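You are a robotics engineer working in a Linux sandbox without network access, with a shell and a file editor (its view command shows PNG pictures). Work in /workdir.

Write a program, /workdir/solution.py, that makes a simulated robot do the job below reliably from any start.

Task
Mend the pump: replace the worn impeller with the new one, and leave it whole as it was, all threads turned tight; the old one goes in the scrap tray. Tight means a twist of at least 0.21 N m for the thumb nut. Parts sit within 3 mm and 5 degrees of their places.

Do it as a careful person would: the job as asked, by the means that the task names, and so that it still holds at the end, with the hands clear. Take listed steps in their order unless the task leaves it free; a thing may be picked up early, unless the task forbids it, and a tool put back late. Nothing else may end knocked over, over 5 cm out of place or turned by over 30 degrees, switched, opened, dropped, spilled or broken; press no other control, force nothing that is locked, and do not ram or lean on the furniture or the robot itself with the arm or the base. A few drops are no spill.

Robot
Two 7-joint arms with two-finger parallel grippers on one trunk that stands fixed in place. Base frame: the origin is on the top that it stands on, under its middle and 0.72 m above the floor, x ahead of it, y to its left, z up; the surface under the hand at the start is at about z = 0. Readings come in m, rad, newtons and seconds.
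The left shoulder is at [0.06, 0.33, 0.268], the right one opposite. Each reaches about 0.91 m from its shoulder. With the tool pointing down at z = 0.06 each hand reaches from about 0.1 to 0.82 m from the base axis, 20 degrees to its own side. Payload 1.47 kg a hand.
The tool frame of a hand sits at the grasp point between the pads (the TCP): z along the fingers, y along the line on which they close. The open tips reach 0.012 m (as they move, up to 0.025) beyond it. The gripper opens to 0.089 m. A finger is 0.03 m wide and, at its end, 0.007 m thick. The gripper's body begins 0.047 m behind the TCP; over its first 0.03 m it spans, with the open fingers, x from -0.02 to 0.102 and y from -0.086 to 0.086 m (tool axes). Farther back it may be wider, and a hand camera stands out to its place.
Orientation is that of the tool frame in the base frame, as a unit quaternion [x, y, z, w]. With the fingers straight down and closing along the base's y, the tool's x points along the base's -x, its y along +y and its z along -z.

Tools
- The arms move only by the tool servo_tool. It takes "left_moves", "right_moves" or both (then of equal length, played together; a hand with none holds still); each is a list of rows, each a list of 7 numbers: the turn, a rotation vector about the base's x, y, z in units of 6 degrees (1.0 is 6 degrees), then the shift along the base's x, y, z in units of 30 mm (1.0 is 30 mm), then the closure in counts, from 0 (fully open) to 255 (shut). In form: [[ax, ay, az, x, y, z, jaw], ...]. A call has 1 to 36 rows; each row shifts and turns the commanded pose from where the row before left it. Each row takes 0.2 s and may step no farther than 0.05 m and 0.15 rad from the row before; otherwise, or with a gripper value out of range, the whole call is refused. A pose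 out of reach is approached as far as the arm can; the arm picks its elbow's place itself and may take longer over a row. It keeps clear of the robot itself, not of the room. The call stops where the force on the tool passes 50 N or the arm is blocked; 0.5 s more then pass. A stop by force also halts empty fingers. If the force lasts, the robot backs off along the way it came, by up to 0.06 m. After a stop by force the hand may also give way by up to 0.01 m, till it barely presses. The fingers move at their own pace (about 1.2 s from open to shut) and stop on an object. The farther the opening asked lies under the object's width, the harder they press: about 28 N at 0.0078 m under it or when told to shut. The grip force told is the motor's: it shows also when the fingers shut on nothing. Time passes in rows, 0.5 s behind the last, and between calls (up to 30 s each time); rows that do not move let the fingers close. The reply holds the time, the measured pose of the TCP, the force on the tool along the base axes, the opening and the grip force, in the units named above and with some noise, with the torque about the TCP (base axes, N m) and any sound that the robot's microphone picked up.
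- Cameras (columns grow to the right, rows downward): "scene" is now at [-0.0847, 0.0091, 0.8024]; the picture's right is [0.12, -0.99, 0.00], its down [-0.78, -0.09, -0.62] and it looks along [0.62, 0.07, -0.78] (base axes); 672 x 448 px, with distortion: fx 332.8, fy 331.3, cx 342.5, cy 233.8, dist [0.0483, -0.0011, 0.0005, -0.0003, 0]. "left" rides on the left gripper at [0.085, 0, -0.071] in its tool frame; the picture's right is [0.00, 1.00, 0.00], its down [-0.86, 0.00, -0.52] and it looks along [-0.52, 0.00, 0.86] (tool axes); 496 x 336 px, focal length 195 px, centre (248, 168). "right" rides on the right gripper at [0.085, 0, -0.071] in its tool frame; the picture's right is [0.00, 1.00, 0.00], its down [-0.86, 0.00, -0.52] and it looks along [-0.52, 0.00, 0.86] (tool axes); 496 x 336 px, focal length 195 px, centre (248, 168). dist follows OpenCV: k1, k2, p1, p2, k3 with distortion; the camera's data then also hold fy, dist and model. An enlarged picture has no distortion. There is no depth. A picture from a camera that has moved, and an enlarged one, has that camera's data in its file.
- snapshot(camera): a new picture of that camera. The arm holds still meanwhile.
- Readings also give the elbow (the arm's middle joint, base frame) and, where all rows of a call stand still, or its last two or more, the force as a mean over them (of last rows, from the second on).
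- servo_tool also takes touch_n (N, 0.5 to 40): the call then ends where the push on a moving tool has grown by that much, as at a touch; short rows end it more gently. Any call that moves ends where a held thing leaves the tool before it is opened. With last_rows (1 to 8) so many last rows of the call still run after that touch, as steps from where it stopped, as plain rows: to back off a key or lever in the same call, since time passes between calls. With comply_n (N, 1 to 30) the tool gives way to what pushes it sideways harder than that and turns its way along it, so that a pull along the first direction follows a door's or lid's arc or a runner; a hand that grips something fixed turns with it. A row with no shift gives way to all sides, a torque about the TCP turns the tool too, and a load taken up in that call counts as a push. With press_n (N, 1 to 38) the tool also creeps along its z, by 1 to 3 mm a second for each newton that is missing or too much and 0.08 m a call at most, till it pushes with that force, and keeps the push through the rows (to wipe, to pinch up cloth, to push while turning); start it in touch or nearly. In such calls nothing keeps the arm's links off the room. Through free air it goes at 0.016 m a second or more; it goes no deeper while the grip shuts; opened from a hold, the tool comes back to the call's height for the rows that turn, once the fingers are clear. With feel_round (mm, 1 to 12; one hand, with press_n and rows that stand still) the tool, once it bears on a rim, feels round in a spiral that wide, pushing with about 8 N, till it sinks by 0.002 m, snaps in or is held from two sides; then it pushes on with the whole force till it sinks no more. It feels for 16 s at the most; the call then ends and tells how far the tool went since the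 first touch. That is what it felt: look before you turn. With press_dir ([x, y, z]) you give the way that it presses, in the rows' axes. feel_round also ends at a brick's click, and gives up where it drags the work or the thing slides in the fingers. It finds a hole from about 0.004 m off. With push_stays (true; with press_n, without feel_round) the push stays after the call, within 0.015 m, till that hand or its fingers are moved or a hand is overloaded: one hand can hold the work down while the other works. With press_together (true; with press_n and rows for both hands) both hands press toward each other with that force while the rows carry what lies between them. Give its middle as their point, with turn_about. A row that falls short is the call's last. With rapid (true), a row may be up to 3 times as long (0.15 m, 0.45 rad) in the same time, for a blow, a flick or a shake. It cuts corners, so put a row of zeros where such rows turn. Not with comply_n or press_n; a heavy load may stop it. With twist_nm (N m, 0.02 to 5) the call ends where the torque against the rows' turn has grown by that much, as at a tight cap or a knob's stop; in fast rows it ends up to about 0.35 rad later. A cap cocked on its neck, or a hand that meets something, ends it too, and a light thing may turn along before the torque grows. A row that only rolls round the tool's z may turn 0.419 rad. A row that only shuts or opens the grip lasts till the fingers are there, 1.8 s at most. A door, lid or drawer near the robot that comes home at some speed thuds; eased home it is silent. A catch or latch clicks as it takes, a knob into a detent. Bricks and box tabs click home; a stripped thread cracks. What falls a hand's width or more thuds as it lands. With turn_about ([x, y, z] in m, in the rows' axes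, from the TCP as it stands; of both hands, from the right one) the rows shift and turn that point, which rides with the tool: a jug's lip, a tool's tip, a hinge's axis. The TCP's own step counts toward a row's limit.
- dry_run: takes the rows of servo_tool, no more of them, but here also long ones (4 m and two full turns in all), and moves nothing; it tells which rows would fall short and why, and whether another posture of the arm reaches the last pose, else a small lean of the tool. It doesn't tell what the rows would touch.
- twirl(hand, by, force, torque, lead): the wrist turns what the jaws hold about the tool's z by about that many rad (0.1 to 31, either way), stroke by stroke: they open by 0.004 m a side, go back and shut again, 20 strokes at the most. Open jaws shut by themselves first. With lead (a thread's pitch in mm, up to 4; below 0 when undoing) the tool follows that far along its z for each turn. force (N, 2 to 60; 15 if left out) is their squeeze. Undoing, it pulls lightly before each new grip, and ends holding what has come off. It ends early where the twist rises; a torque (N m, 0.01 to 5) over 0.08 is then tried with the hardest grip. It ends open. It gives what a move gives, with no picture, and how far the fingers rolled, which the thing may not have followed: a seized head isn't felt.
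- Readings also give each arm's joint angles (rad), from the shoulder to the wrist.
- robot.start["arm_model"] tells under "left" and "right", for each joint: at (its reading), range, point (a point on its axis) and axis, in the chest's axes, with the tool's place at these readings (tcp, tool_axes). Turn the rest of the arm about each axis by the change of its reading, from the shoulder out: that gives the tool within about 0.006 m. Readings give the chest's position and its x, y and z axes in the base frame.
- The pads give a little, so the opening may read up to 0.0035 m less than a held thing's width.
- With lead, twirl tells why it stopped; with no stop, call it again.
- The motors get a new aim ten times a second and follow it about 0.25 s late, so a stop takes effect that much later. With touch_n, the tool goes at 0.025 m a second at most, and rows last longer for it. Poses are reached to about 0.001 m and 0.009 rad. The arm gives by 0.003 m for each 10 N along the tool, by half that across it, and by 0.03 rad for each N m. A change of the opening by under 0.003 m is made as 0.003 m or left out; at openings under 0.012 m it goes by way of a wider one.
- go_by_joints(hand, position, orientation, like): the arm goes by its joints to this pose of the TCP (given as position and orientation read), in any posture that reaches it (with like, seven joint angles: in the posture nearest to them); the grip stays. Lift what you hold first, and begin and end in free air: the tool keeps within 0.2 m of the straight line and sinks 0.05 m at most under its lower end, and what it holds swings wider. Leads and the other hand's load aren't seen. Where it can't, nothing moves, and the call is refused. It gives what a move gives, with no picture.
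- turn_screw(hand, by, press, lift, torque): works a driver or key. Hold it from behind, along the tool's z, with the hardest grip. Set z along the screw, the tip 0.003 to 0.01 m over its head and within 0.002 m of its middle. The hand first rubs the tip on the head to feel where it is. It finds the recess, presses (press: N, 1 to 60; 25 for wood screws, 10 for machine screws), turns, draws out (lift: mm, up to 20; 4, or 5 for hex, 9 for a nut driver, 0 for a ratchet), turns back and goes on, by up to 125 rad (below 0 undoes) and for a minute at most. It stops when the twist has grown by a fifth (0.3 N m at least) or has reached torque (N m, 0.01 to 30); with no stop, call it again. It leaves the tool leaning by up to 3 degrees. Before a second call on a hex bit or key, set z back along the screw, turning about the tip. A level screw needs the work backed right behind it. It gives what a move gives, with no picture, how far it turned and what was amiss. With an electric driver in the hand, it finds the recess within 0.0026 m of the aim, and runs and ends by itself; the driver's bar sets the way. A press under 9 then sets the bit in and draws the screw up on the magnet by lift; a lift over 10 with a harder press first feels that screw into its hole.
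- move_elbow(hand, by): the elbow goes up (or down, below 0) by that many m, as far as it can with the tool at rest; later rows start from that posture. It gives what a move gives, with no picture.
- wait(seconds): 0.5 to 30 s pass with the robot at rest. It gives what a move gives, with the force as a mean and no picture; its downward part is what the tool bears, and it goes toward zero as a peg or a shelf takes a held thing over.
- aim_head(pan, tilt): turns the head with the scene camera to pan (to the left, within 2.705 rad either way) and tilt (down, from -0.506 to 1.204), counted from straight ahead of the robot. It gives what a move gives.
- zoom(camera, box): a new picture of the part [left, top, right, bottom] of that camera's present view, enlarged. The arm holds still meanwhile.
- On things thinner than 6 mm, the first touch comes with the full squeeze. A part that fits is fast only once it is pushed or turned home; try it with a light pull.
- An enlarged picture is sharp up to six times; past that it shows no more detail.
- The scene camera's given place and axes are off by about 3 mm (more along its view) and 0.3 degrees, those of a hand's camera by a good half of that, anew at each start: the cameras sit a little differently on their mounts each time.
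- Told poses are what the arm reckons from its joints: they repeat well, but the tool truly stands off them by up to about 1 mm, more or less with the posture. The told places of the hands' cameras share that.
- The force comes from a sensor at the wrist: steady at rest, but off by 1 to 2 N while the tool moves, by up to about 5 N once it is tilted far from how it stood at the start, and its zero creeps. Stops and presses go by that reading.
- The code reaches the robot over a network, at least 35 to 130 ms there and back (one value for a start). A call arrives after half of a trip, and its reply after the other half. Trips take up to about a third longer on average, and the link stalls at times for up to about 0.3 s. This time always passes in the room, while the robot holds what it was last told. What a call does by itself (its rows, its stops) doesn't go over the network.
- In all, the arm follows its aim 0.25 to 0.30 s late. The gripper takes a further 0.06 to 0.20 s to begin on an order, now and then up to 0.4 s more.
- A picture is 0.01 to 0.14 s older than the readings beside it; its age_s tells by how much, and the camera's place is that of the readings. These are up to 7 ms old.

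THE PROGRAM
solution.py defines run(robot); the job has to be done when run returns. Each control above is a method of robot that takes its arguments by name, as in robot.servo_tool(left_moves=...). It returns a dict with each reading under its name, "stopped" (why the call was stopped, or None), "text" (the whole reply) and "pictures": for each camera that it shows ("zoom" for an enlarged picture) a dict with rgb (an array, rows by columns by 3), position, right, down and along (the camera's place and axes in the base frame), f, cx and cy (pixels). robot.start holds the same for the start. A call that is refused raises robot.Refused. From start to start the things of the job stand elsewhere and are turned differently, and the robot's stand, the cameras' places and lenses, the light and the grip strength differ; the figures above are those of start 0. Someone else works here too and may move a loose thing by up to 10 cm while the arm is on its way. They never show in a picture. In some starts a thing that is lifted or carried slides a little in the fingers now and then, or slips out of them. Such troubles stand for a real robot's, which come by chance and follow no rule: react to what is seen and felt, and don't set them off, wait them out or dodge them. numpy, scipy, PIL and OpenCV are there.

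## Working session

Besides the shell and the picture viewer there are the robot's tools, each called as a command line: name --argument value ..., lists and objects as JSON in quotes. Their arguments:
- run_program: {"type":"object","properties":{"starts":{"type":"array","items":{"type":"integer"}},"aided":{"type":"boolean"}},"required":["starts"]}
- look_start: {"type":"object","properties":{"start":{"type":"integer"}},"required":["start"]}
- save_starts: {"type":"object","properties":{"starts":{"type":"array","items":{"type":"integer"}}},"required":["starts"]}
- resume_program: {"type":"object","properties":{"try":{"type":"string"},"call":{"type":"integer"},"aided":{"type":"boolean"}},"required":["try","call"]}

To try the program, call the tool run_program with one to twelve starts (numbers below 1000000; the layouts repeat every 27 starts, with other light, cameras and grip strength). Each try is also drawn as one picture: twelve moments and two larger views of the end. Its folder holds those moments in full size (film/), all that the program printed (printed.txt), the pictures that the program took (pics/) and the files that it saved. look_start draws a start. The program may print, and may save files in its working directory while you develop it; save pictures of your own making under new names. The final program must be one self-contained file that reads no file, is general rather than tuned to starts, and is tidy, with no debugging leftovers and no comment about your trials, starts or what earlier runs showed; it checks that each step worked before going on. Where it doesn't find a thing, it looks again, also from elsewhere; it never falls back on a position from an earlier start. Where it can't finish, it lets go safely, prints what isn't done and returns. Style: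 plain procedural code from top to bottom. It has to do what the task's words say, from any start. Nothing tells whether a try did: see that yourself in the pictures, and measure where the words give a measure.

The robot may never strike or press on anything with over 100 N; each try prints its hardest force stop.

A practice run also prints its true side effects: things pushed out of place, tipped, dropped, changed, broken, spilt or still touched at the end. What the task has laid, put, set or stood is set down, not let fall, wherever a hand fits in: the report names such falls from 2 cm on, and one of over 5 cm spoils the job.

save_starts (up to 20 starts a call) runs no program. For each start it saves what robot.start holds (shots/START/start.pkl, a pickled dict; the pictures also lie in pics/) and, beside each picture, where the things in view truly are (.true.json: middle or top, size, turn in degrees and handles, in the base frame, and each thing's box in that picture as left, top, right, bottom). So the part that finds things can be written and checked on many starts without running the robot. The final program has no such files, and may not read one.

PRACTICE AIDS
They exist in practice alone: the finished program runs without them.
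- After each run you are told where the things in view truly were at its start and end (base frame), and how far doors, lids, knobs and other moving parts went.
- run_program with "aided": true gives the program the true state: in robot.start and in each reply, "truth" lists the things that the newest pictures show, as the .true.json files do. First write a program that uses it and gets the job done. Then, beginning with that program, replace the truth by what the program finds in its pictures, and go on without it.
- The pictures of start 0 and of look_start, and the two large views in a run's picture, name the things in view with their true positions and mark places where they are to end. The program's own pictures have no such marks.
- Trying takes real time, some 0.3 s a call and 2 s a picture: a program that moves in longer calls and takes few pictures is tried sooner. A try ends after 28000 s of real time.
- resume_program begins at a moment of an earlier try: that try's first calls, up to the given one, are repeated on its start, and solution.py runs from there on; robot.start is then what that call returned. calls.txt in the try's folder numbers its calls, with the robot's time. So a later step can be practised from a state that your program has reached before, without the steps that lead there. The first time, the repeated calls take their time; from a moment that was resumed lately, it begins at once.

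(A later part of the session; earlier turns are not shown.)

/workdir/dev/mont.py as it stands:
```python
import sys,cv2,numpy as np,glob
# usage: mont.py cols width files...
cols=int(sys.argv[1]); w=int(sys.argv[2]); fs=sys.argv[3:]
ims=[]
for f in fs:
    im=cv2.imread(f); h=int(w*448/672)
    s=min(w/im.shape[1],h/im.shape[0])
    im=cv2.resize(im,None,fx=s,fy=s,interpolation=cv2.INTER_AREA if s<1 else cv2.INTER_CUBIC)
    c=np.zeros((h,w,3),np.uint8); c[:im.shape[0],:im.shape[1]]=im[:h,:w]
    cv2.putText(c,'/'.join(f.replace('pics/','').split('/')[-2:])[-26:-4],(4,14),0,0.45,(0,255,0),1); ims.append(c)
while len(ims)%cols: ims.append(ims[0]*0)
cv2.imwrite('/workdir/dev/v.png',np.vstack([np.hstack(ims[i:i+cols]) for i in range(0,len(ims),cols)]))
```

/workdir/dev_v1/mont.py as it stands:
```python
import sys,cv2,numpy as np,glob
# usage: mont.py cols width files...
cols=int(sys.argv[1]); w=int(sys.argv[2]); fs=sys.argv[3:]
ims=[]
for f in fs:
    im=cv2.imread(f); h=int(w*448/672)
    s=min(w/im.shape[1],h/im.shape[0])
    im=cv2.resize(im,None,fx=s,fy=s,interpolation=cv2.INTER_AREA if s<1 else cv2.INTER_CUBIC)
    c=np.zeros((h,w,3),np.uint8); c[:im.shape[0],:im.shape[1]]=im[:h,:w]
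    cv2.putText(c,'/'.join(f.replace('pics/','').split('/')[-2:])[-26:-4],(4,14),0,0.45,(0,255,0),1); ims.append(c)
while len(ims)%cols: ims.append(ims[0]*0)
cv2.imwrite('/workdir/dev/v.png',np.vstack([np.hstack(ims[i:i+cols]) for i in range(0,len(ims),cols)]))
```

run_program --starts '[0,2,4,5,8,10,11,24]' --aided true

```text
start 0: the program ran to its end; ended at 1461 s after 729 calls; force stops 0; side effects: none; picture: runs/020_start0/film.png
truly, at the start (base frame, m): new impeller middle [0.669, 0.108, 0.02], turned -52.0 degrees; pump cover middle [0.45, 0.06, 0.09], turned 180.0 degrees; thumb nut middle [0.518, 0.06, 0.089], turned 180.0 degrees; thumb nut middle [0.382, 0.06, 0.089], turned 180.0 degrees; worn impeller middle [0.45, 0.06, 0.072], turned 180.0 degrees; scrap top [0.67, -0.06, 0.004], turned 180.0 degrees; leaflet middle [0.646, -0.262, 0.133], turned 180.0 degrees
truly, at the end (base frame, m): 
234.7 Setback: the thumb nut slipped out of the fingers
493.4 Setback: the thumb nut is not where it seemed to be
761.1 Setback: the thumb nut is not where it seemed to be
860.2 Setback: the thumb nut is not where it seemed to be
957.5 Setback: the thumb nut is not where it seemed to be
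1055.0 Setback: the thumb nut is not where it seemed to be
1151.3 Setback: the thumb nut is not where it seemed to be
1248.0 Setback: the thumb nut is not where it seemed to be
1347.5 Setback: the thumb nut is not where it seemed to be
1448.0 Setback: the thumb nut is not where it seemed to be
1461.2 Not done: take off the second nut; take off the cover; lay the worn impeller in the scrap tray; fit the new im

start 2: the program crashed; ended at 385 s after 215 calls; force stops 0; side effects: none; picture: runs/020_start2/film.png
truly, at the start (base frame, m): new impeller middle [0.09, 0.17, 0.02], turned 156.0 degrees; pump cover middle [0.24, 0.05, 0.09], turned -90.0 degrees; thumb nut middle [0.24, 0.118, 0.089], turned -90.0 degrees; thumb nut middle [0.24, -0.018, 0.089], turned -90.0 degrees; worn impeller middle [0.24, 0.05, 0.072], turned -90.0 degrees; scrap top [0.297, 0.228, 0.004], turned 166.0 degrees; leaflet middle [0.553, 0.134, 0.133], turned -100.0 degrees; scrap tray middle [0.297, 0.228, 0.018], turned 166.0 degrees
truly, at the end (base frame, m): new impeller middle [0.09, 0.17, 0.02], turned 156.0 degrees; pump cover middle [0.24, 0.05, 0.09], turned -90.0 degrees; thumb nut middle [0.267, 0.102, 0.015], turned 88.0 degrees; thumb nut middle [0.24, -0.018, 0.089], turned -90.0 degrees; worn impeller middle [0.24, 0.05, 0.072], turned -90.0 degrees; scrap top [0.297, 0.228, 0.004], turned 166.0 degrees; scrap tray middle [0.297, 0.228, 0.018], turned 166.0 degrees; leaflet middle [0.553, 0.134, 0.133], turned -100.0 degrees
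229.4 Setback: the fingers met something on the way to the thumb nut
262.0 Setback: the fingers met something on the way to the thumb nut
Traceback (most recent call last):
  File "solution.py", line 1441, in run
    while steps and persist(job, *steps[0][1:]):
                    ~~~~~~~^^^^^^^^^^^^^^^^^^^^
  File "solution.py", line 1579, in persist
    experiment(job); return False
    ~~~~~~~~~~^^^^^
  File "solution.py", line 1567, in experiment
    if not persist(job, lambda job, part: drop(job, part, rng), part): break
           ~~~~~~~^^^^^^^^^^^^^^^^^^^^^^^^^^^^^^^^^^^^^^^^^^^^^^^^^^^
  File "solution.py", line 1580, in persist
    return _persist2(job, step, *a)
  File "solution.py", line 1537, in persist
    return _persist(job, step, *a)
  File "solution.py", line 1402, in persist
    step(job, *arguments)
    ~~~~^^^^^^^^^^^^^^^^^
  File "solution.py", line 1567, in <lambda>
    if not persist(job, lambda job, part: drop(job, part, rng), part): break
                                          ~~~~^^^^^^^^^^^^^^^^
  File "solution.py", line 1551, in drop
    p, R = tool_pose(job, hand)
           ~~~~~~~~~^^^^^^^^^^^
  File "solution.py", line 130, in tool_pose
    return np.array(job.now[hand + "_position"]), Rot.from_quat(job.now[hand + "_orientation"])
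                            ~~~~~^~~~~~~~~~~~~
TypeError: unsupported operand type(s) for +: 'NoneType' and 'str'

start 4: the program crashed; ended at 207 s after 127 calls; force stops 0; side effects: none; picture: runs/020_start4/film.png
truly, at the start (base frame, m): new impeller middle [0.389, 0.39, 0.02], turned -81.0 degrees; pump cover middle [0.311, 0.255, 0.09], turned -135.0 degrees; thumb nut middle [0.359, 0.303, 0.089], turned -135.0 degrees; thumb nut middle [0.263, 0.206, 0.089], turned -135.0 degrees; worn impeller middle [0.311, 0.255, 0.072], turned -135.0 degrees; scrap top [0.552, 0.325, 0.004], turned -135.0 degrees; leaflet middle [0.617, 0.105, 0.133], turned -136.0 degrees; scrap tray middle [0.552, 0.325, 0.018], turned -135.0 degrees
truly, at the end (base frame, m): 
Traceback (most recent call last):
  File "solution.py", line 1441, in run
    while steps and persist(job, *steps[0][1:]):
                    ~~~~~~~^^^^^^^^^^^^^^^^^^^^
  File "solution.py", line 1579, in persist
    experiment(job); return False
    ~~~~~~~~~~^^^^^
  File "solution.py", line 1567, in experiment
    if not persist(job, lambda job, part: drop(job, part, rng), part): break
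           ~~~~~~~^^^^^^^^^^^^^^^^^^^^^^^^^^^^^^^^^^^^^^^^^^^^^^^^^^^
  File "solution.py", line 1580, in persist
    return _persist2(job, step, *a)
  File "solution.py", line 1537, in persist
    return _persist(job, step, *a)
  File "solution.py", line 1402, in persist
    step(job, *arguments)
    ~~~~^^^^^^^^^^^^^^^^^
  File "solution.py", line 1567, in <lambda>
    if not persist(job, lambda job, part: drop(job, part, rng), part): break
                                          ~~~~^^^^^^^^^^^^^^^^
  File "solution.py", line 1551, in drop
    p, R = tool_pose(job, hand)
           ~~~~~~~~~^^^^^^^^^^^
  File "solution.py", line 130, in tool_pose
    return np.array(job.now[hand + "_position"]), Rot.from_quat(job.now[hand + "_orientation"])
                            ~~~~~^~~~~~~~~~~~~
TypeError: unsupported operand type(s) for +: 'NoneType' and 'str'

start 5: the program ran to its end; ended at 1028 s after 513 calls; force stops 0; side effects: none; picture: runs/020_start5/film.png
truly, at the start (base frame, m): new impeller middle [0.686, -0.243, 0.02], turned -163.0 degrees; pump cover middle [0.396, -0.17, 0.09], turned 135.0 degrees; thumb nut middle [0.444, -0.218, 0.089], turned 135.0 degrees; thumb nut middle [0.348, -0.122, 0.089], turned 135.0 degrees; worn impeller middle [0.396, -0.17, 0.072], turned 135.0 degrees; scrap top [0.467, -0.41, 0.004], turned 135.0 degrees; leaflet middle [0.321, -0.537, 0.133], turned 135.0 degrees; scrap tray middle [0.467, -0.41, 0.018], turned 135.0 degrees
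truly, at the end (base frame, m): new impeller middle [0.686, -0.243, 0.02], turned -163.0 degrees; pump cover middle [0.396, -0.17, 0.09], turned 135.0 degrees; thumb nut middle [0.444, -0.218, 0.089], turned 135.0 degrees; thumb nut middle [0.342, -0.034, 0.009], turned 130.0 degrees; worn impeller middle [0.396, -0.17, 0.072], turned 135.0 degrees; scrap top [0.467, -0.41, 0.004], turned 135.0 degrees; clipper lever middle [0.025, -0.951, 0.56], turned to -45.0 degrees (shut -45.0, open 8.0)
truly, parts that move: clipper lever turns from -45 (shut) to 8 (open) degrees: -45 at the start, -45 to -45 on the way, -45 at the end
286.9 Setback: the thumb nut is not where it seemed to be
391.7 Setback: the thumb nut is not where it seemed to be
496.7 Setback: the thumb nut is not where it seemed to be
601.8 Setback: the thumb nut is not where it seemed to be
706.4 Setback: the thumb nut is not where it seemed to be
810.8 Setback: the thumb nut is not where it seemed to be
913.0 Setback: the thumb nut is not where it seemed to be
1014.3 Setback: the thumb nut is not where it seemed to be
1028.4 Not done: take off the second nut; take off the cover; lay the worn impeller in the scrap tray; fit the new im

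start 8: the program ran to its end; ended at 1108 s after 542 calls; force stops 0; side effects: none; picture: runs/020_start8/film.png
truly, at the start (base frame, m): new impeller middle [0.564, 0.085, 0.02], turned 78.0 degrees; pump cover middle [0.45, 0.06, 0.09], turned 180.0 degrees; thumb nut middle [0.518, 0.06, 0.089], turned 180.0 degrees; thumb nut middle [0.382, 0.06, 0.089], turned 180.0 degrees; worn impeller middle [0.45, 0.06, 0.072], turned 180.0 degrees; scrap top [0.67, -0.06, 0.004], turned 180.0 degrees; leaflet middle [0.586, -0.284, 0.133], turned 179.0 degrees
truly, at the end (base frame, m): 
254.7 Setback: the thumb nut slipped out of the fingers
367.4 Setback: the thumb nut is not where it seemed to be
472.2 Setback: the thumb nut is not where it seemed to be
577.0 Setback: the thumb nut is not where it seemed to be
681.4 Setback: the thumb nut is not where it seemed to be
786.1 Setback: the thumb nut is not where it seemed to be
888.6 Setback: the thumb nut is not where it seemed to be
991.5 Setback: the thumb nut is not where it seemed to be
1094.8 Setback: the thumb nut is not where it seemed to be
1107.8 Not done: take off the second nut; take off the cover; lay the worn impeller in the scrap tray; fit the new im

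start 10: the program ran to its end; ended at 1003 s after 519 calls; force stops 0; side effects: none; picture: runs/020_start10/film.png
truly, at the start (base frame, m): new impeller middle [0.752, 0.2, 0.02], turned -113.0 degrees; pump cover middle [0.55, 0.06, 0.09], turned -180.0 degrees; thumb nut middle [0.618, 0.06, 0.089], turned -180.0 degrees; thumb nut middle [0.482, 0.06, 0.089], turned -180.0 degrees; scrap top [0.77, -0.06, 0.004], turned -180.0 degrees; leaflet middle [0.663, -0.273, 0.133], turned 179.0 degrees; scrap tray middle [0.77, -0.06, 0.018], turned -180.0 degrees
truly, at the end (base frame, m): new impeller middle [0.752, 0.2, 0.02], turned -113.0 degrees; pump cover middle [0.55, 0.06, 0.09], turned 180.0 degrees; thumb nut middle [0.618, 0.06, 0.089], turned -180.0 degrees; thumb nut middle [0.44, -0.026, 0.009], turned 32.0 degrees; scrap top [0.77, -0.06, 0.004], turned -180.0 degrees
294.8 Setback: the thumb nut is not where it seemed to be
394.4 Setback: the thumb nut is not where it seemed to be
494.4 Setback: the thumb nut is not where it seemed to be
594.0 Setback: the thumb nut is not where it seemed to be
694.2 Setback: the thumb nut is not where it seemed to be
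794.0 Setback: the thumb nut is not where it seemed to be
891.0 Setback: the thumb nut is not where it seemed to be
988.5 Setback: the thumb nut is not where it seemed to be
1002.7 Not done: take off the second nut; take off the cover; lay the worn impeller in the scrap tray; fit the new im

start 11: the program crashed; ended at 776 s after 401 calls; force stops 0; side effects: tp scrap was pushed out of place; picture: runs/020_start11/film.png
truly, at the start (base frame, m): new impeller middle [0.1, 0.108, 0.02], turned 75.0 degrees; pump cover middle [0.19, 0.0, 0.09], turned -90.0 degrees; thumb nut middle [0.19, 0.068, 0.089], turned -90.0 degrees; thumb nut middle [0.19, -0.068, 0.089], turned -90.0 degrees; worn impeller middle [0.19, 0.0, 0.072], turned -90.0 degrees; scrap top [0.263, 0.18, 0.004], turned 33.0 degrees; leaflet middle [0.496, 0.067, 0.133], turned -90.0 degrees; scrap tray middle [0.263, 0.18, 0.018], turned 33.0 degrees
truly, at the end (base frame, m): new impeller middle [0.1, 0.108, 0.02], turned 75.0 degrees; pump cover middle [0.19, 0.0, 0.09], turned -90.0 degrees; thumb nut middle [0.363, 0.138, 0.009], turned 35.0 degrees; thumb nut middle [0.19, -0.068, 0.089], turned -90.0 degrees; worn impeller middle [0.19, 0.0, 0.072], turned -90.0 degrees; scrap top [0.261, 0.091, 0.046], turned 35.0 degrees; scrap tray middle [0.267, 0.095, 0.057], turned 35.0 degrees; leaflet middle [0.506, 0.067, 0.133], turned -92.0 degrees
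228.1 Setback: the fingers met something on the way to the thumb nut
315.2 Setback: the fingers met something on the way to the thumb nut
406.1 Setback: the thumb nut is not where it seemed to be
511.4 Setback: the thumb nut is not where it seemed to be
613.7 Setback: the thumb nut is not where it seemed to be
701.0 Setback: the fingers met something on the way to the thumb nut
Traceback (most recent call last):
  File "solution.py", line 1441, in run
    while steps and persist(job, *steps[0][1:]):
                    ~~~~~~~^^^^^^^^^^^^^^^^^^^^
  File "solution.py", line 1579, in persist
    experiment(job); return False
    ~~~~~~~~~~^^^^^
  File "solution.py", line 1567, in experiment
    if not persist(job, lambda job, part: drop(job, part, rng), part): break
           ~~~~~~~^^^^^^^^^^^^^^^^^^^^^^^^^^^^^^^^^^^^^^^^^^^^^^^^^^^
  File "solution.py", line 1580, in persist
    return _persist2(job, step, *a)
  File "solution.py", line 1537, in persist
    return _persist(job, step, *a)
  File "solution.py", line 1402, in persist
    step(job, *arguments)
    ~~~~^^^^^^^^^^^^^^^^^
  File "solution.py", line 1567, in <lambda>
    if not persist(job, lambda job, part: drop(job, part, rng), part): break
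                                          ~~~~^^^^^^^^^^^^^^^^
  File "solution.py", line 1551, in drop
    p, R = tool_pose(job, hand)
           ~~~~~~~~~^^^^^^^^^^^
  File "solution.py", line 130, in tool_pose
    return np.array(job.now[hand + "_position"]), Rot.from_quat(job.now[hand + "_orientation"])
                            ~~~~~^~~~~~~~~~~~~
TypeError: unsupported operand type(s) for +: 'NoneType' and 'str'

start 24: the program ran to its end; ended at 542 s after 283 calls; force stops 0; side effects: none; picture: runs/020_start24/film.png
truly, at the start (base frame, m): new impeller middle [0.262, 0.405, 0.02], turned -11.0 degrees; pump cover middle [0.24, 0.255, 0.09], turned -135.0 degrees; thumb nut middle [0.288, 0.303, 0.089], turned -135.0 degrees; thumb nut middle [0.192, 0.207, 0.089], turned -135.0 degrees; worn impeller middle [0.24, 0.255, 0.072], turned -135.0 degrees; scrap top [0.481, 0.325, 0.004], turned -135.0 degrees; leaflet middle [0.505, 0.085, 0.133], turned -135.0 degrees; scrap tray middle [0.481, 0.325, 0.018], turned -135.0 degrees
truly, at the end (base frame, m): 
272.3 Setback: the thumb nut is not where it seemed to be
349.6 Setback: the right hand fell short
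354.6 Setback: the right hand fell short
384.2 Setback: the right hand fell short
464.3 Setback: the thumb nut is not where it seemed to be
517.3 Setback: the right hand fell short
522.3 Setback: the right hand fell short
527.3 Setback: stopped in row 4 (right hand): the arm was blocked (forearm on something outside); the commanded pose
541.7 Not done: take off the second nut; take off the cover; lay the worn impeller in the scrap tray; fit the new im
```

```bash
cd /workdir; for s in 0 5 8 10; do echo "=== $s"; grep -v "dry:" runs/020_start$s/log.txt | grep -v "touch_n': 8" | grep -v "   true " | sed -n '/== <lambda>/,$p' | head -42 | cut -c1-190; done
```

```text
=== 0
[ 175.7 #96] == <lambda> thumb nut dry runs 13
[ 175.7 #97]   choose_grasp ('thumb nut', ('left', [3.4, 0.0]))
[ 177.5 #99]   look thumb nut v009 at [295.7, 94.8, 0.0] moved [0.7, 0.2] share 1.00 err [-0.3, -0.2, 0.0] true tilt 0 yaw 25.0
[ 190.2 #107]    note {} None [329.5, 80.7, 153.7] [-0.9, -0.1, 0.5] 0.01 0.0384 heard: thud
[ 191.8 #109] DROPPED at [329.5, 80.7, 153.7]
[ 191.8 #109]    TRUE thumb nut [0.518, 0.06, 0.089] tilt 0 [0.08, 0.098]
[ 191.8 #109]    TRUE thumb nut [0.309, 0.077, 0.014] tilt 90 [-0.006, 0.034]
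[ 193.8 #111] == retrieve thumb nut dry runs 14
[ 196.3 #114]   snapshot left v010
[ 204.7 #120]   lying thumb nut ['v011', 'v012'] cpu 6 ([317.8, 77.2, 14.1], 'tilt 89 share 0.69', 'err [-0.2, -0.4, 0.3] true tilt 90 yaw 95.0')
[ 204.7 #121]   choose_righting ('left', 'heading', np.float64(-3.07), 'leans', np.float64(-0.5), np.float64(1.07), 'end', 0.0)
[ 218.4 #123]   look thumb nut v013 at [318.3, 77.1, 14.0] moved [0.5, -0.1] share 1.00 err [0.4, -0.5, 0.0] true tilt 90 yaw 95.0
[ 234.7 #134]    stop {'touch_n': 15} stopped in row 16 (left hand): the held thing left the tool; the commanded pose is now the measured one [290.7, 74.9, 105.7] [0.2, 0.2, -1.1] -0.01 0.0 
Setback: the thumb nut slipped out of the fingers
[ 241.8 #139]   snapshot left v014
[ 250.6 #145]   lying thumb nut ['v015', 'v016'] cpu 7 ([169.1, 70.8, -3.9], 'tilt 1 share 0.76', '')
[ 250.6 #145] RETRIEVED True [169.2, 71.0, 0.0] False
[ 250.6 #145] == <lambda> thumb nut dry runs 21
[ 250.6 #146]   choose_grasp ('thumb nut', ('left', [2.88, 0.26]))
[ 264.7 #148]   look thumb nut v017 at [168.0, 71.9, 0.0] moved [-1.2, 0.9] share 0.65 
[ 267.9 #151]   snapshot left v018
[ 276.3 #157]   lying thumb nut ['v019', 'v020'] cpu 7 ([169.1, 71.5, -4.4], 'tilt 1 share 0.76', '')
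[ 276.3 #158]   choose_grasp ('thumb nut', ('left', [2.88, 0.26]))
[ 290.5 #160]   look thumb nut v021 at [168.1, 71.8, 0.0] moved [-1.1, 0.3] share 0.70 
[ 306.7 #170] DROPPED at [386.5, 71.6, 153.8]
[ 306.7 #170]    TRUE thumb nut [0.518, 0.06, 0.089] tilt 0 [0.08, 0.098]
[ 306.7 #170]    TRUE thumb nut [0.212, 0.341, 0.009] tilt 180 [0.0, 0.018]
[ 308.8 #172] == retrieve thumb nut dry runs 26
[ 312.3 #175]   snapshot left v022
[ 322.1 #181]   lying thumb nut ['v023', 'v024'] cpu 7 ([212.0, 340.3, -4.3], 'tilt 1 share 0.78', 'err [-0.1, -0.6, -4.3] true tilt 180 yaw 100.0')
[ 322.1 #181] RETRIEVED True [211.9, 340.4, 0.0] False
[ 322.1 #181]    TRUE thumb nut [0.518, 0.06, 0.089] tilt 0 [0.08, 0.098]
[ 322.1 #181]    TRUE thumb nut [0.212, 0.341, 0.009] tilt 180 [0.0, 0.018]
[ 322.1 #181] == <lambda> thumb nut dry runs 29
[ 334.3 #186]   choose_grasp ('thumb nut', ('right', [2.36, 0.52]))
[ 345.2 #189]   look thumb nut v025 at [212.0, 340.9, 0.0] moved [0.2, 0.5] share 0.65 err [0.0, -0.1, 0.0] true tilt 180 yaw 100.0
[ 364.2 #196]   snapshot left v026
[ 372.6 #202]   lying thumb nut ['v027', 'v028'] cpu 7 ([211.9, 340.5, -4.4], 'tilt 1 share 0.75', 'err [-0.2, -0.5, -4.4] true tilt 180 yaw 100.0')
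[ 383.9 #206]   choose_grasp ('thumb nut', ('right', [2.09, 0.52]))
[ 394.9 #209]   look thumb nut v029 at [212.2, 340.8, 0.0] moved [0.4, 0.4] share 0.67 err [0.2, -0.2, 0.0] true tilt 180 yaw 100.0
[ 413.1 #216]   snapshot left v030
[ 421.5 #222]   lying thumb nut ['v031', 'v032'] cpu 7 ([211.9, 340.1, -5.1], 'tilt 2 share 0.76', 'err [-0.3, -0.7, -5.1] true tilt 180 yaw 100.0')
=== 5
[ 163.8 #94] == <lambda> thumb nut dry runs 13
[ 163.8 #95]   choose_grasp ('thumb nut', ('right', [1.57, 0.0]))
[ 167.3 #97]   look thumb nut v009 at [295.6, -42.0, 0.0] moved [0.2, -1.2] share 1.00 err [-1.4, -1.0, 0.0] true tilt 0 yaw -129.0
[ 183.6 #108] DROPPED at [346.8, -120.4, 154.4]
[ 183.6 #108]    TRUE thumb nut [0.444, -0.218, 0.089] tilt 0 [0.08, 0.098]
[ 183.6 #108]    TRUE thumb nut [0.342, -0.034, 0.009] tilt 180 [0.0, 0.018]
[ 185.7 #110] == retrieve thumb nut dry runs 14
[ 191.7 #113]   snapshot right v010
[ 200.8 #119]   lying thumb nut ['v011', 'v012'] cpu 7 ([339.5, -34.6, -3.3], 'tilt 0 share 0.81', 'err [-2.5, -0.7, -3.3] true tilt 180 yaw 130.0')
[ 200.8 #119] RETRIEVED True [339.5, -34.7, 0.0] False
[ 200.8 #119]    TRUE thumb nut [0.444, -0.218, 0.089] tilt 0 [0.08, 0.098]
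[ 200.8 #119]    TRUE thumb nut [0.342, -0.034, 0.009] tilt 180 [0.0, 0.018]
[ 200.8 #119] == <lambda> thumb nut dry runs 17
[ 200.8 #120]   choose_grasp ('thumb nut', ('right', [1.57, 0.0]))
[ 211.1 #122]   look thumb nut v013 at [340.1, -33.1, 0.0] moved [0.5, 1.6] share 0.53 err [-1.9, 0.9, 0.0] true tilt 180 yaw 130.0
[ 217.6 #125]   snapshot right v014
[ 226.3 #131]   lying thumb nut ['v015', 'v016'] cpu 7 ([339.5, -34.4, -3.4], 'tilt 1 share 0.80', 'err [-2.4, -0.5, -3.4] true tilt 180 yaw 130.0')
[ 226.3 #132]   choose_grasp ('thumb nut', ('right', [1.57, 0.0]))
[ 236.4 #134]   look thumb nut v017 at [340.4, -33.0, -0.0] moved [0.8, 1.5] share 0.54 err [-1.6, 1.0, -0.0] true tilt 180 yaw 130.0
[ 242.9 #137]   snapshot right v018
[ 251.6 #143]   lying thumb nut ['v019', 'v020'] cpu 7 ([339.7, -34.4, -3.2], 'tilt 0 share 0.83', 'err [-2.4, -0.5, -3.2] true tilt 180 yaw 130.0')
[ 251.6 #144]   choose_grasp ('thumb nut', ('right', [1.57, 0.0]))
[ 261.9 #146]   look thumb nut v021 at [340.2, -32.9, 0.0] moved [0.6, 1.6] share 0.56 err [-1.8, 1.1, 0.0] true tilt 180 yaw 130.0
[ 268.4 #149]   snapshot right v022
[ 277.1 #155]   lying thumb nut ['v023', 'v024'] cpu 7 ([339.7, -34.6, -3.6], 'tilt 1 share 0.81', 'err [-2.4, -0.6, -3.6] true tilt 180 yaw 130.0')
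[ 277.1 #156]   choose_grasp ('thumb nut', ('right', [1.57, 0.0]))
[ 286.9 #158]   look thumb nut v025 at [340.0, -32.9, 0.0] moved [0.5, 1.7] share 0.56 err [-2.0, 1.1, 0.0] true tilt 180 yaw 130.0
Setback: the thumb nut is not where it seemed to be
[ 297.2 #163]   snapshot right v026
[ 305.9 #169]   lying thumb nut ['v027', 'v028'] cpu 7 ([338.4, -32.9, -1.9], 'tilt 10 share 0.81', 'err [-2.6, -0.2, -2.1] true tilt 180 yaw 130.0')
[ 305.9 #170]   choose_grasp ('thumb nut', ('right', [1.57, 0.0]))
[ 315.7 #172]   look thumb nut v029 at [340.0, -32.9, 0.0] moved [0.6, 1.2] share 0.55 err [-2.0, 1.1, 0.0] true tilt 180 yaw 130.0
[ 322.2 #175]   snapshot right v030
[ 330.9 #181]   lying thumb nut ['v031', 'v032'] cpu 7 ([339.6, -34.3, -3.6], 'tilt 1 share 0.83', 'err [-2.3, -0.5, -3.6] true tilt 180 yaw 130.0')
[ 330.9 #182]   choose_grasp ('thumb nut', ('right', [1.57, 0.0]))
[ 340.9 #184]   look thumb nut v033 at [340.0, -33.0, 0.0] moved [0.2, 1.5] share 0.57 err [-2.0, 1.0, 0.0] true tilt 180 yaw 130.0
[ 347.4 #187]   snapshot right v034
[ 356.1 #193]   lying thumb nut ['v035', 'v036'] cpu 7 ([339.6, -34.8, -3.5], 'tilt 2 share 0.78', 'err [-2.5, -0.7, -3.5] true tilt 180 yaw 130.0')
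[ 356.1 #194]   choose_grasp ('thumb nut', ('right', [1.57, 0.0]))
[ 366.1 #196]   look thumb nut v037 at [340.0, -33.0, 0.0] moved [0.5, 1.7] share 0.57 err [-2.0, 1.0, 0.0] true tilt 180 yaw 130.0
[ 372.6 #199]   snapshot right v038
[ 381.4 #205]   lying thumb nut ['v039', 'v040'] cpu 7 ([339.8, -34.6, -3.3], 'tilt 0 share 0.83', 'err [-2.2, -0.6, -3.3] true tilt 180 yaw 130.0')
=== 8
[ 182.2 #96] == <lambda> thumb nut dry runs 13
[ 182.2 #97]   choose_grasp ('thumb nut', ('left', [3.93, 0.0]))
[ 185.2 #99]   look thumb nut v009 at [297.2, 35.3, 0.0] moved [1.2, 0.7] share 1.00 err [1.2, 1.3, 0.0] true tilt 0 yaw 3.0
[ 201.1 #109]    note {} None [393.2, 83.8, 153.5] [-0.4, 0.2, -1.2] 0.0 0.0381 heard: thud
[ 202.8 #111] DROPPED at [392.7, 83.7, 153.3]
[ 202.8 #111]    TRUE thumb nut [0.518, 0.06, 0.089] tilt 0 [0.08, 0.098]
[ 202.8 #111]    TRUE thumb nut [0.562, 0.219, 0.014] tilt 90 [-0.004, 0.032]
[ 205.1 #113] == retrieve thumb nut dry runs 14
[ 207.7 #116]   snapshot left v010
[ 217.7 #122]   lying thumb nut ['v011', 'v012'] cpu 7 ([671.7, 186.2, 14.2], 'tilt 90 share 0.64', 'err [1.5, 1.0, 0.3] true tilt 90 yaw -13.0')
[ 217.7 #123]   choose_righting ('left', 'heading', np.float64(1.36), 'leans', np.float64(-0.5), np.float64(1.07), 'end', 0.0)
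[ 227.3 #125]   look thumb nut v013 at [670.6, 185.3, 14.0] moved [-1.1, -0.9] share 0.92 err [0.8, -0.0, 0.0] true tilt 90 yaw -13.0
[ 254.7 #137]    stop {'touch_n': 4} stopped in row 9 (left hand): the held thing left the tool; the commanded pose is now the measured one [283.3, 23.8, 46.5] [1.3, 0.1, 0.4] 0.11 0.0 
Setback: the thumb nut slipped out of the fingers
[ 270.8 #143]   snapshot left v014
[ 280.0 #149]   lying thumb nut ['v015', 'v016'] cpu 7 ([247.6, -14.5, -4.5], 'tilt 1 share 0.77', '')
[ 280.0 #149] RETRIEVED True [247.6, -14.5, 0.0] False
[ 280.0 #149] == <lambda> thumb nut dry runs 22
[ 280.0 #150]   choose_grasp ('thumb nut', ('left', [-1.31, 0.0]))
[ 291.4 #152]   look thumb nut v017 at [247.7, -16.1, 0.0] moved [0.1, -1.7] share 0.56 
[ 296.4 #155]   snapshot left v018
[ 305.3 #161]   lying thumb nut ['v019', 'v020'] cpu 7 ([247.7, -14.6, -3.7], 'tilt 1 share 0.79', '')
[ 305.3 #162]   choose_grasp ('thumb nut', ('left', [-1.31, 0.0]))
[ 316.9 #164]   look thumb nut v021 at [247.8, -16.0, 0.0] moved [0.0, -1.5] share 0.58 
[ 321.9 #167]   snapshot left v022
[ 330.8 #173]   lying thumb nut ['v023', 'v024'] cpu 6 ([247.5, -14.7, -3.6], 'tilt 3 share 0.75', '')
[ 330.8 #174]   choose_grasp ('thumb nut', ('left', [-1.31, 0.0]))
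[ 341.9 #176]   look thumb nut v025 at [247.9, -16.3, 0.0] moved [0.1, -1.9] share 0.56 
[ 346.8 #179]   snapshot left v026
[ 355.9 #185]   lying thumb nut ['v027', 'v028'] cpu 7 ([247.3, -14.5, -4.3], 'tilt 3 share 0.75', '')
[ 355.9 #186]   choose_grasp ('thumb nut', ('left', [-1.31, 0.0]))
[ 367.4 #188]   look thumb nut v029 at [247.8, -16.1, 0.0] moved [0.2, -1.8] share 0.56 
Setback: the thumb nut is not where it seemed to be
[ 376.4 #193]   snapshot left v030
[ 385.3 #199]   lying thumb nut ['v031', 'v032'] cpu 7 ([247.7, -14.5, -4.9], 'tilt 0 share 0.74', '')
[ 385.3 #200]   choose_grasp ('thumb nut', ('left', [-1.31, 0.0]))
[ 396.6 #202]   look thumb nut v033 at [247.6, -16.0, 0.0] moved [-0.1, -1.5] share 0.56 
[ 401.6 #205]   snapshot left v034
[ 410.5 #211]   lying thumb nut ['v035', 'v036'] cpu 7 ([247.6, -14.7, -4.0], 'tilt 1 share 0.78', '')
[ 410.5 #212]   choose_grasp ('thumb nut', ('left', [-1.31, 0.0]))
[ 421.8 #214]   look thumb nut v037 at [247.8, -15.8, 0.0] moved [0.1, -1.4] share 0.58 
[ 426.8 #217]   snapshot left v038
=== 10
[ 176.9 #97] == <lambda> thumb nut dry runs 13
[ 176.9 #98]   choose_grasp ('thumb nut', ('left', [3.4, 0.0]))
[ 178.7 #100]   look thumb nut v009 at [400.4, 110.5, 0.0] moved [0.4, 0.8] share 1.00 err [1.4, 0.5, 0.0] true tilt 0 yaw 1.0
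[ 195.1 #112]    note {} None [441.7, 69.1, 153.3] [-0.1, 0.2, 0.1] 0.01 0.0381 heard: thud
[ 196.7 #114] DROPPED at [441.6, 69.2, 153.3]
[ 196.7 #114]    TRUE thumb nut [0.618, 0.06, 0.089] tilt 0 [0.08, 0.098]
[ 196.7 #114]    TRUE thumb nut [0.44, -0.026, 0.009] tilt 180 [0.0, 0.018]
[ 198.5 #116] == retrieve thumb nut dry runs 14
[ 201.1 #119]   snapshot left v010
[ 210.0 #125]   lying thumb nut ['v011', 'v012'] cpu 7 ([440.9, -25.4, -3.8], 'tilt 0 share 0.75', 'err [0.9, 0.6, -3.8] true tilt 180 yaw 32.0')
[ 210.0 #125] RETRIEVED True [440.9, -25.4, 0.0] False
[ 210.0 #125]    TRUE thumb nut [0.618, 0.06, 0.089] tilt 0 [0.08, 0.098]
[ 210.0 #125]    TRUE thumb nut [0.44, -0.026, 0.009] tilt 180 [0.0, 0.018]
[ 210.0 #125] == <lambda> thumb nut dry runs 17
[ 210.0 #126]   choose_grasp ('thumb nut', ('left', [3.93, 0.0]))
[ 223.0 #128]   look thumb nut v013 at [439.7, -26.4, 0.0] moved [-1.2, -1.0] share 0.57 err [-0.3, -0.4, 0.0] true tilt 180 yaw 32.0
[ 225.9 #131]   snapshot left v014
[ 234.4 #137]   lying thumb nut ['v015', 'v016'] cpu 6 ([442.5, -23.6, -3.1], 'tilt 13 share 0.81', 'err [1.1, 1.0, -3.3] true tilt 180 yaw 32.0')
[ 234.4 #138]   choose_grasp ('thumb nut', ('left', [3.93, 0.0]))
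[ 247.1 #140]   look thumb nut v017 at [439.6, -26.4, 0.0] moved [-1.6, -1.3] share 0.59 err [-0.4, -0.4, 0.0] true tilt 180 yaw 32.0
[ 250.0 #143]   snapshot left v018
[ 258.4 #149]   lying thumb nut ['v019', 'v020'] cpu 6 ([440.9, -25.7, -4.0], 'tilt 2 share 0.75', 'err [1.0, 0.5, -4.0] true tilt 180 yaw 32.0')
[ 258.4 #150]   choose_grasp ('thumb nut', ('left', [3.93, 0.0]))
[ 271.1 #152]   look thumb nut v021 at [439.9, -26.4, 0.0] moved [-1.2, -1.0] share 0.57 err [-0.1, -0.4, 0.0] true tilt 180 yaw 32.0
[ 274.0 #155]   snapshot left v022
[ 282.5 #161]   lying thumb nut ['v023', 'v024'] cpu 6 ([442.8, -23.6, -3.0], 'tilt 13 share 0.82', 'err [1.4, 0.9, -3.3] true tilt 180 yaw 32.0')
[ 282.5 #162]   choose_grasp ('thumb nut', ('left', [3.93, 0.0]))
[ 294.8 #164]   look thumb nut v025 at [439.9, -26.3, 0.0] moved [-1.5, -1.3] share 0.58 err [-0.1, -0.3, 0.0] true tilt 180 yaw 32.0
Setback: the thumb nut is not where it seemed to be
[ 301.6 #169]   snapshot left v026
[ 310.0 #175]   lying thumb nut ['v027', 'v028'] cpu 6 ([442.9, -23.8, -2.6], 'tilt 13 share 0.83', 'err [1.3, 0.8, -2.9] true tilt 180 yaw 32.0')
[ 310.0 #176]   choose_grasp ('thumb nut', ('left', [3.93, 0.0]))
[ 322.5 #178]   look thumb nut v029 at [439.7, -26.3, 0.0] moved [-1.7, -1.1] share 0.58 err [-0.3, -0.3, 0.0] true tilt 180 yaw 32.0
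[ 325.6 #181]   snapshot left v030
[ 334.1 #187]   lying thumb nut ['v031', 'v032'] cpu 6 ([441.0, -25.5, -3.9], 'tilt 0 share 0.76', 'err [1.0, 0.5, -3.9] true tilt 180 yaw 32.0')
[ 334.1 #188]   choose_grasp ('thumb nut', ('left', [3.93, 0.0]))
[ 346.4 #190]   look thumb nut v033 at [440.0, -26.3, 0.0] moved [-1.0, -0.8] share 0.58 err [-0.0, -0.3, 0.0] true tilt 180 yaw 32.0
[ 349.4 #193]   snapshot left v034
[ 357.8 #199]   lying thumb nut ['v035', 'v036'] cpu 6 ([440.8, -25.5, -4.6], 'tilt 1 share 0.76', 'err [0.9, 0.6, -4.6] true tilt 180 yaw 32.0')
[ 357.8 #200]   choose_grasp ('thumb nut', ('left', [3.93, 0.0]))
[ 370.4 #202]   look thumb nut v037 at [439.4, -26.3, 0.0] moved [-1.6, -0.9] share 0.58 err [-0.6, -0.3, 0.0] true tilt 180 yaw 32.0
[ 373.4 #205]   snapshot left v038
```

```bash
cd /workdir; for s in 2 4 11 24; do echo "=== $s"; grep -v "dry:" runs/020_start$s/log.txt | grep -v "touch_n': 8" | grep -v "   true " | sed -n '/== <lambda>/,$p' | head -40 | cut -c1-190; done
```

```text
=== 2
[ 176.7 #97] == <lambda> thumb nut dry runs 13
[ 176.7 #98]   choose_grasp ('thumb nut', ('right', [-0.26, 0.0]))
[ 178.5 #100]   look thumb nut v009 at [384.4, 80.2, 0.0] moved [-1.6, -0.4] share 1.00 err [0.4, -0.8, 0.0] true tilt 0 yaw 139.0
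[ 196.1 #112] DROPPED at [263.9, 61.7, 154.5]
[ 196.1 #112]    TRUE thumb nut [0.275, 0.057, 0.089] tilt 0 [0.08, 0.098]
[ 196.1 #112]    TRUE thumb nut [0.24, -0.018, 0.089] tilt 0 [0.08, 0.098]
[ 198.5 #114] == retrieve thumb nut dry runs 14
[ 201.3 #117]   snapshot right v010
[ 210.3 #123]   lying thumb nut ['v011', 'v012'] cpu 8 ([275.5, 57.5, 80.1], 'tilt 3 share 0.94', 'err [0.4, 0.1, 0.0] true tilt 0 yaw 129.0')
[ 210.3 #124]   choose_righting ('right', 'heading', np.float64(1.31), 'leans', np.float64(0.0), np.float64(0.0), 'end', 0.0)
[ 222.1 #126]   look thumb nut v013 at [275.7, 56.6, 80.0] moved [0.4, -0.5] share 1.00 err [0.7, -0.4, 0.0] true tilt 0 yaw 129.0
[ 229.4 #131]    stop {'touch_n': 6}  [275.4, 57.4, 132.2] [0.0, -0.5, 0.8] 0.01 0.0405 
Setback: the fingers met something on the way to the thumb nut
[ 237.0 #136]   snapshot right v014
[ 246.1 #142]   lying thumb nut ['v015', 'v016'] cpu 8 ([275.4, 57.5, 80.9], 'tilt 2 share 0.94', 'err [0.3, 0.2, 0.9] true tilt 0 yaw 129.0')
[ 246.1 #143]   choose_righting ('right', 'heading', np.float64(2.62), 'leans', np.float64(0.0), np.float64(0.0), 'end', 0.0)
[ 256.4 #145]   look thumb nut v017 at [275.2, 57.1, 80.9] moved [-0.0, -0.1] share 0.90 err [0.2, 0.1, 0.9] true tilt 0 yaw 129.0
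[ 262.0 #148]    stop {'touch_n': 6}  [275.8, 57.4, 132.2] [-0.1, -0.3, 0.8] -0.01 0.0395 
Setback: the fingers met something on the way to the thumb nut
[ 271.9 #153]   snapshot right v018
[ 280.9 #159]   lying thumb nut ['v019', 'v020'] cpu 8 ([275.7, 57.5, 80.4], 'tilt 2 share 0.92', 'err [0.6, 0.2, 0.4] true tilt 0 yaw 129.0')
[ 280.9 #160]   choose_righting ('right', 'heading', np.float64(0.0), 'leans', np.float64(0.0), np.float64(0.0), 'end', 0.0)
[ 294.9 #162]   look thumb nut v021 at [275.1, 56.7, 80.4] moved [-0.5, -0.5] share 1.00 err [0.1, -0.3, 0.4] true tilt 0 yaw 129.0
[ 317.9 #175]    stop {'touch_n': 4}  [385.2, 80.1, 27.5] [-0.1, 0.1, 0.3] 0.0 0.0276 
[ 321.4 #177]   let_go ('thumb nut', [385.2, 80.0, 0.5])
[ 325.0 #180]   snapshot right v022
[ 333.9 #186]   lying thumb nut ['v023', 'v024'] cpu 8 ([384.4, 79.7, 0.3], 'tilt 0 share 1.00', 'err [0.4, -0.3, 0.3] true tilt 0 yaw 115.0')
[ 333.9 #186] RETRIEVED True [384.4, 79.7, 0.0] False
[ 333.9 #186]    TRUE thumb nut [0.384, 0.08, 0.009] tilt 0 [0.0, 0.018]
[ 333.9 #186]    TRUE thumb nut [0.24, -0.018, 0.089] tilt 0 [0.08, 0.098]
[ 333.9 #186] == <lambda> thumb nut dry runs 30
[ 333.9 #187]   choose_grasp ('thumb nut', ('right', [-0.26, 0.0]))
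[ 348.4 #189]   look thumb nut v025 at [383.5, 79.4, 0.0] moved [-0.9, -0.3] share 1.00 err [-0.5, -0.6, 0.0] true tilt 0 yaw 115.0
[ 364.8 #199]    note {} None [258.5, 119.8, 153.8] [-0.7, -0.1, -0.2] 0.0 0.0384 heard: thud
[ 366.4 #201] DROPPED at [258.5, 119.7, 153.8]
[ 366.4 #201]    TRUE thumb nut [0.267, 0.102, 0.015] tilt 180 [0.006, 0.024]
[ 366.4 #201]    TRUE thumb nut [0.24, -0.018, 0.089] tilt 0 [0.08, 0.098]
[ 368.7 #203] == retrieve thumb nut dry runs 31
[ 371.3 #206]   snapshot right v026
[ 380.2 #212]   lying thumb nut ['v027', 'v028'] cpu 0 None
=== 4
[ 156.9 #93] == <lambda> thumb nut dry runs 13
[ 156.9 #94]   choose_grasp ('thumb nut', ('right', [3.67, -0.0]))
[ 158.7 #96]   look thumb nut v009 at [281.5, 95.4, 0.0] moved [1.2, 0.0] share 1.00 err [0.5, -0.6, 0.0] true tilt 0 yaw -52.0
[ 173.0 #106]    note {} None [266.9, 149.9, 153.8] [-0.1, 0.1, 0.1] -0.01 0.0384 heard: thud
[ 174.5 #108] DROPPED at [267.0, 150.0, 153.8]
[ 176.5 #110] == retrieve thumb nut dry runs 14
[ 186.1 #114]   snapshot right v010
[ 207.1 #127]   lying thumb nut ['v011', 'v012'] cpu 7 ([94.2, 256.4, -6.5], 'tilt 1 share 0.74', '')
[ 207.1 #127] RETRIEVED True [94.2, 256.6, -0.0] False
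[ 207.1 #127] == <lambda> thumb nut dry runs 21
[ 207.1 #127]   choose_grasp ('thumb nut', None)
=== 11
[ 182.2 #99] == <lambda> thumb nut dry runs 13
[ 182.2 #100]   choose_grasp ('thumb nut', ('right', [-0.26, 0.0]))
[ 184.2 #102]   look thumb nut v009 at [341.5, 36.2, 0.0] moved [0.9, 0.7] share 1.00 err [0.5, 1.2, 0.0] true tilt 0 yaw 145.0
[ 200.0 #112]    note {} None [267.9, 46.0, 154.4] [0.1, -0.1, -0.2] 0.0 0.0384 heard: thud
[ 201.6 #114] DROPPED at [268.0, 46.0, 154.4]
[ 201.6 #114]    TRUE thumb nut [0.222, 0.137, 0.013] tilt 0 [0.004, 0.022]
[ 201.6 #114]    TRUE thumb nut [0.19, -0.068, 0.089] tilt 0 [0.08, 0.098]
[ 203.8 #116] == retrieve thumb nut dry runs 14
[ 206.6 #119]   snapshot right v010
[ 212.9 #126]   lying thumb nut ['v011', 'v012'] cpu 8 ([222.8, 137.1, 4.2], 'tilt 0 share 1.00', 'err [0.8, 0.1, 0.2] true tilt 0 yaw 29.0')
[ 212.9 #126] RETRIEVED True [222.8, 137.1, 4.0] False
[ 212.9 #126]    TRUE thumb nut [0.222, 0.137, 0.013] tilt 0 [0.004, 0.022]
[ 212.9 #126]    TRUE thumb nut [0.19, -0.068, 0.089] tilt 0 [0.08, 0.098]
[ 212.9 #126] == <lambda> thumb nut dry runs 18
[ 212.9 #127]   choose_grasp ('thumb nut', ('right', [1.83, 0.0]))
[ 223.1 #129]   look thumb nut v013 at [222.7, 137.4, 4.0] moved [-0.1, 0.3] share 1.00 err [0.7, 0.4, 0.0] true tilt 0 yaw 29.0
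[ 228.1 #132]    stop {'touch_n': 6}  [222.8, 137.6, 59.1] [0.0, 0.4, 0.6] 0.0 0.0396 
Setback: the fingers met something on the way to the thumb nut
[ 234.6 #135]   choose_grasp ('thumb nut', ('right', [-1.05, 0.26]))
[ 240.7 #137]   look thumb nut v014 at [223.0, 139.4, 4.0] moved [0.3, 1.9] share 0.99 err [1.0, 1.4, 0.0] true tilt 0 yaw 29.0
[ 258.7 #145]    note {} None [226.0, 80.6, 153.6] [-0.2, 0.4, -0.1] 0.01 0.038 heard: thud
[ 260.3 #147] DROPPED at [225.9, 80.6, 153.5]
[ 260.3 #147]    TRUE thumb nut [0.363, 0.138, 0.009] tilt 180 [0.0, 0.018]
[ 260.3 #147]    TRUE thumb nut [0.19, -0.068, 0.089] tilt 0 [0.08, 0.098]
[ 262.5 #149] == retrieve thumb nut dry runs 20
[ 265.3 #152]   snapshot right v015
[ 274.5 #158]   lying thumb nut ['v016', 'v017'] cpu 6 ([359.8, 141.9, 1.3], 'tilt 15 share 0.66', 'err [-1.5, 2.2, 1.0] true tilt 180 yaw 35.0')
[ 274.5 #158] RETRIEVED True [361.5, 140.2, 0.0] False
[ 274.5 #158]    TRUE thumb nut [0.363, 0.138, 0.009] tilt 180 [0.0, 0.018]
[ 274.5 #158]    TRUE thumb nut [0.19, -0.068, 0.089] tilt 0 [0.08, 0.098]
[ 274.5 #158] == <lambda> thumb nut dry runs 23
[ 274.5 #159]   choose_grasp ('thumb nut', ('right', [2.62, 0.52]))
[ 283.5 #161]   look thumb nut v018 at [363.3, 137.3, 0.0] moved [1.8, -2.9] share 0.62 err [0.3, -0.7, 0.0] true tilt 180 yaw 35.0
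[ 291.1 #164]   snapshot right v019
[ 299.9 #170]   lying thumb nut ['v020', 'v021'] cpu 7 ([368.0, 135.4, 1.5], 'tilt 15 share 0.60', 'err [3.0, -1.3, 1.2] true tilt 180 yaw 35.0')
[ 299.9 #171]   choose_grasp ('thumb nut', ('right', [2.62, 0.26]))
[ 309.2 #173]   look thumb nut v022 at [363.7, 138.7, 0.0] moved [-2.4, 2.0] share 0.76 err [0.7, 0.7, 0.0] true tilt 180 yaw 35.0
[ 315.2 #176]    stop {'touch_n': 6}  [370.6, 136.8, 48.7] [-0.2, 0.4, 2.5] -0.02 0.0396 
Setback: the fingers met something on the way to the thumb nut
[ 322.1 #179]   choose_grasp ('thumb nut', ('right', [-0.26, 0.0]))
=== 24
[ 157.3 #82] == <lambda> thumb nut dry runs 11
[ 157.3 #83]   choose_grasp ('thumb nut', ('right', [0.0, 0.0]))
[ 159.8 #85]   look thumb nut v006 at [368.9, 169.2, 0.0] moved [-1.8, -1.4] share 1.00 err [-0.1, -0.8, 0.0] true tilt 0 yaw 69.0
[ 174.5 #95]    note {} None [335.2, 216.8, 154.1] [0.0, 0.0, 0.1] 0.0 0.038 heard: thud
[ 176.1 #97] DROPPED at [335.2, 216.7, 154.1]
[ 178.3 #99] == retrieve thumb nut dry runs 12
[ 181.2 #102]   snapshot right v007
[ 189.9 #108]   lying thumb nut ['v008', 'v009'] cpu 6 ([335.1, 190.0, -6.1], 'tilt 13 share 0.76', '')
[ 189.9 #108] RETRIEVED True [333.2, 190.3, 0.0] False
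[ 189.9 #108] == <lambda> thumb nut dry runs 15
[ 189.9 #109]   choose_grasp ('thumb nut', ('right', [2.62, 0.52]))
[ 198.4 #111]   look thumb nut v010 at [334.1, 191.6, 0.0] moved [0.9, 1.3] share 0.51 
[ 205.9 #114]   snapshot right v011
[ 214.6 #120]   lying thumb nut ['v012', 'v013'] cpu 6 ([332.7, 190.4, -7.2], 'tilt 0 share 0.75', '')
[ 214.6 #121]   choose_grasp ('thumb nut', ('right', [2.62, 0.52]))
[ 223.1 #123]   look thumb nut v014 at [334.0, 191.6, 0.0] moved [1.2, 1.2] share 0.50 
[ 230.6 #126]   snapshot right v015
[ 239.3 #132]   lying thumb nut ['v016', 'v017'] cpu 6 ([335.1, 190.0, -5.3], 'tilt 13 share 0.75', '')
[ 239.3 #133]   choose_grasp ('thumb nut', ('right', [2.62, 0.52]))
[ 247.8 #135]   look thumb nut v018 at [334.0, 191.7, 0.0] moved [0.9, 1.5] share 0.48 
[ 255.3 #138]   snapshot right v019
[ 264.0 #144]   lying thumb nut ['v020', 'v021'] cpu 6 ([332.7, 190.2, -7.5], 'tilt 0 share 0.74', '')
[ 264.0 #145]   choose_grasp ('thumb nut', ('right', [2.62, 0.52]))
[ 272.3 #147]   look thumb nut v022 at [333.3, 191.7, 0.0] moved [0.6, 1.4] share 0.52 
Setback: the thumb nut is not where it seemed to be
[ 283.4 #152]   snapshot right v023
[ 292.1 #158]   lying thumb nut ['v024', 'v025'] cpu 6 ([332.7, 190.3, -7.2], 'tilt 0 share 0.75', '')
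[ 292.1 #159]   choose_grasp ('thumb nut', ('right', [2.62, 0.52]))
[ 300.5 #161]   look thumb nut v026 at [333.1, 190.7, 0.0] moved [0.3, 0.4] share 0.49 
[ 308.0 #164]   snapshot right v027
[ 316.6 #170]   lying thumb nut ['v028', 'v029'] cpu 6 ([332.8, 190.2, -7.2], 'tilt 0 share 0.77', '')
[ 316.6 #171]   choose_grasp ('thumb nut', ('right', [2.62, 0.52]))
[ 324.8 #173]   look thumb nut v030 at [332.9, 191.1, 0.0] moved [0.1, 0.8] share 0.58 
[ 332.3 #176]   snapshot right v031
[ 341.0 #182]   lying thumb nut ['v032', 'v033'] cpu 6 ([335.1, 190.0, -6.5], 'tilt 12 share 0.77', '')
[ 341.0 #183]   choose_grasp ('thumb nut', ('right', [2.62, 0.52]))
[ 349.6 #184]    note {} None [346.8, 188.3, 110.3] [-0.2, 0.0, 0.5] -0.02 0.0888 the right forearm leant on something, up to 29 N
Setback: the right hand fell short
[ 350.5 #185]    note {} None [347.0, 188.4, 110.1] [-0.3, -0.1, 0.4] -0.03 0.0888 the right forearm leant on something, up to 29 N
[ 353.1 #186]    note {'touch_n': 15} None [343.9, 184.5, 139.2] [-0.2, 0.2, 0.5] -0.02 0.0888 the right forearm leant on something, up to 25 N
```

```bash
cd /workdir; python3 dev/mont.py 3 496 runs/020_start0/v011*.jpg runs/020_start0/v012*.jpg runs/020_start0/v013*.jpg runs/020_start10/v011*.jpg runs/020_start10/v012*.jpg runs/020_start10/v013*.jpg runs/020_start2/v011*.jpg runs/020_start2/v012*.jpg runs/020_start2/v013*.jpg
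```

```text
(no output)
```

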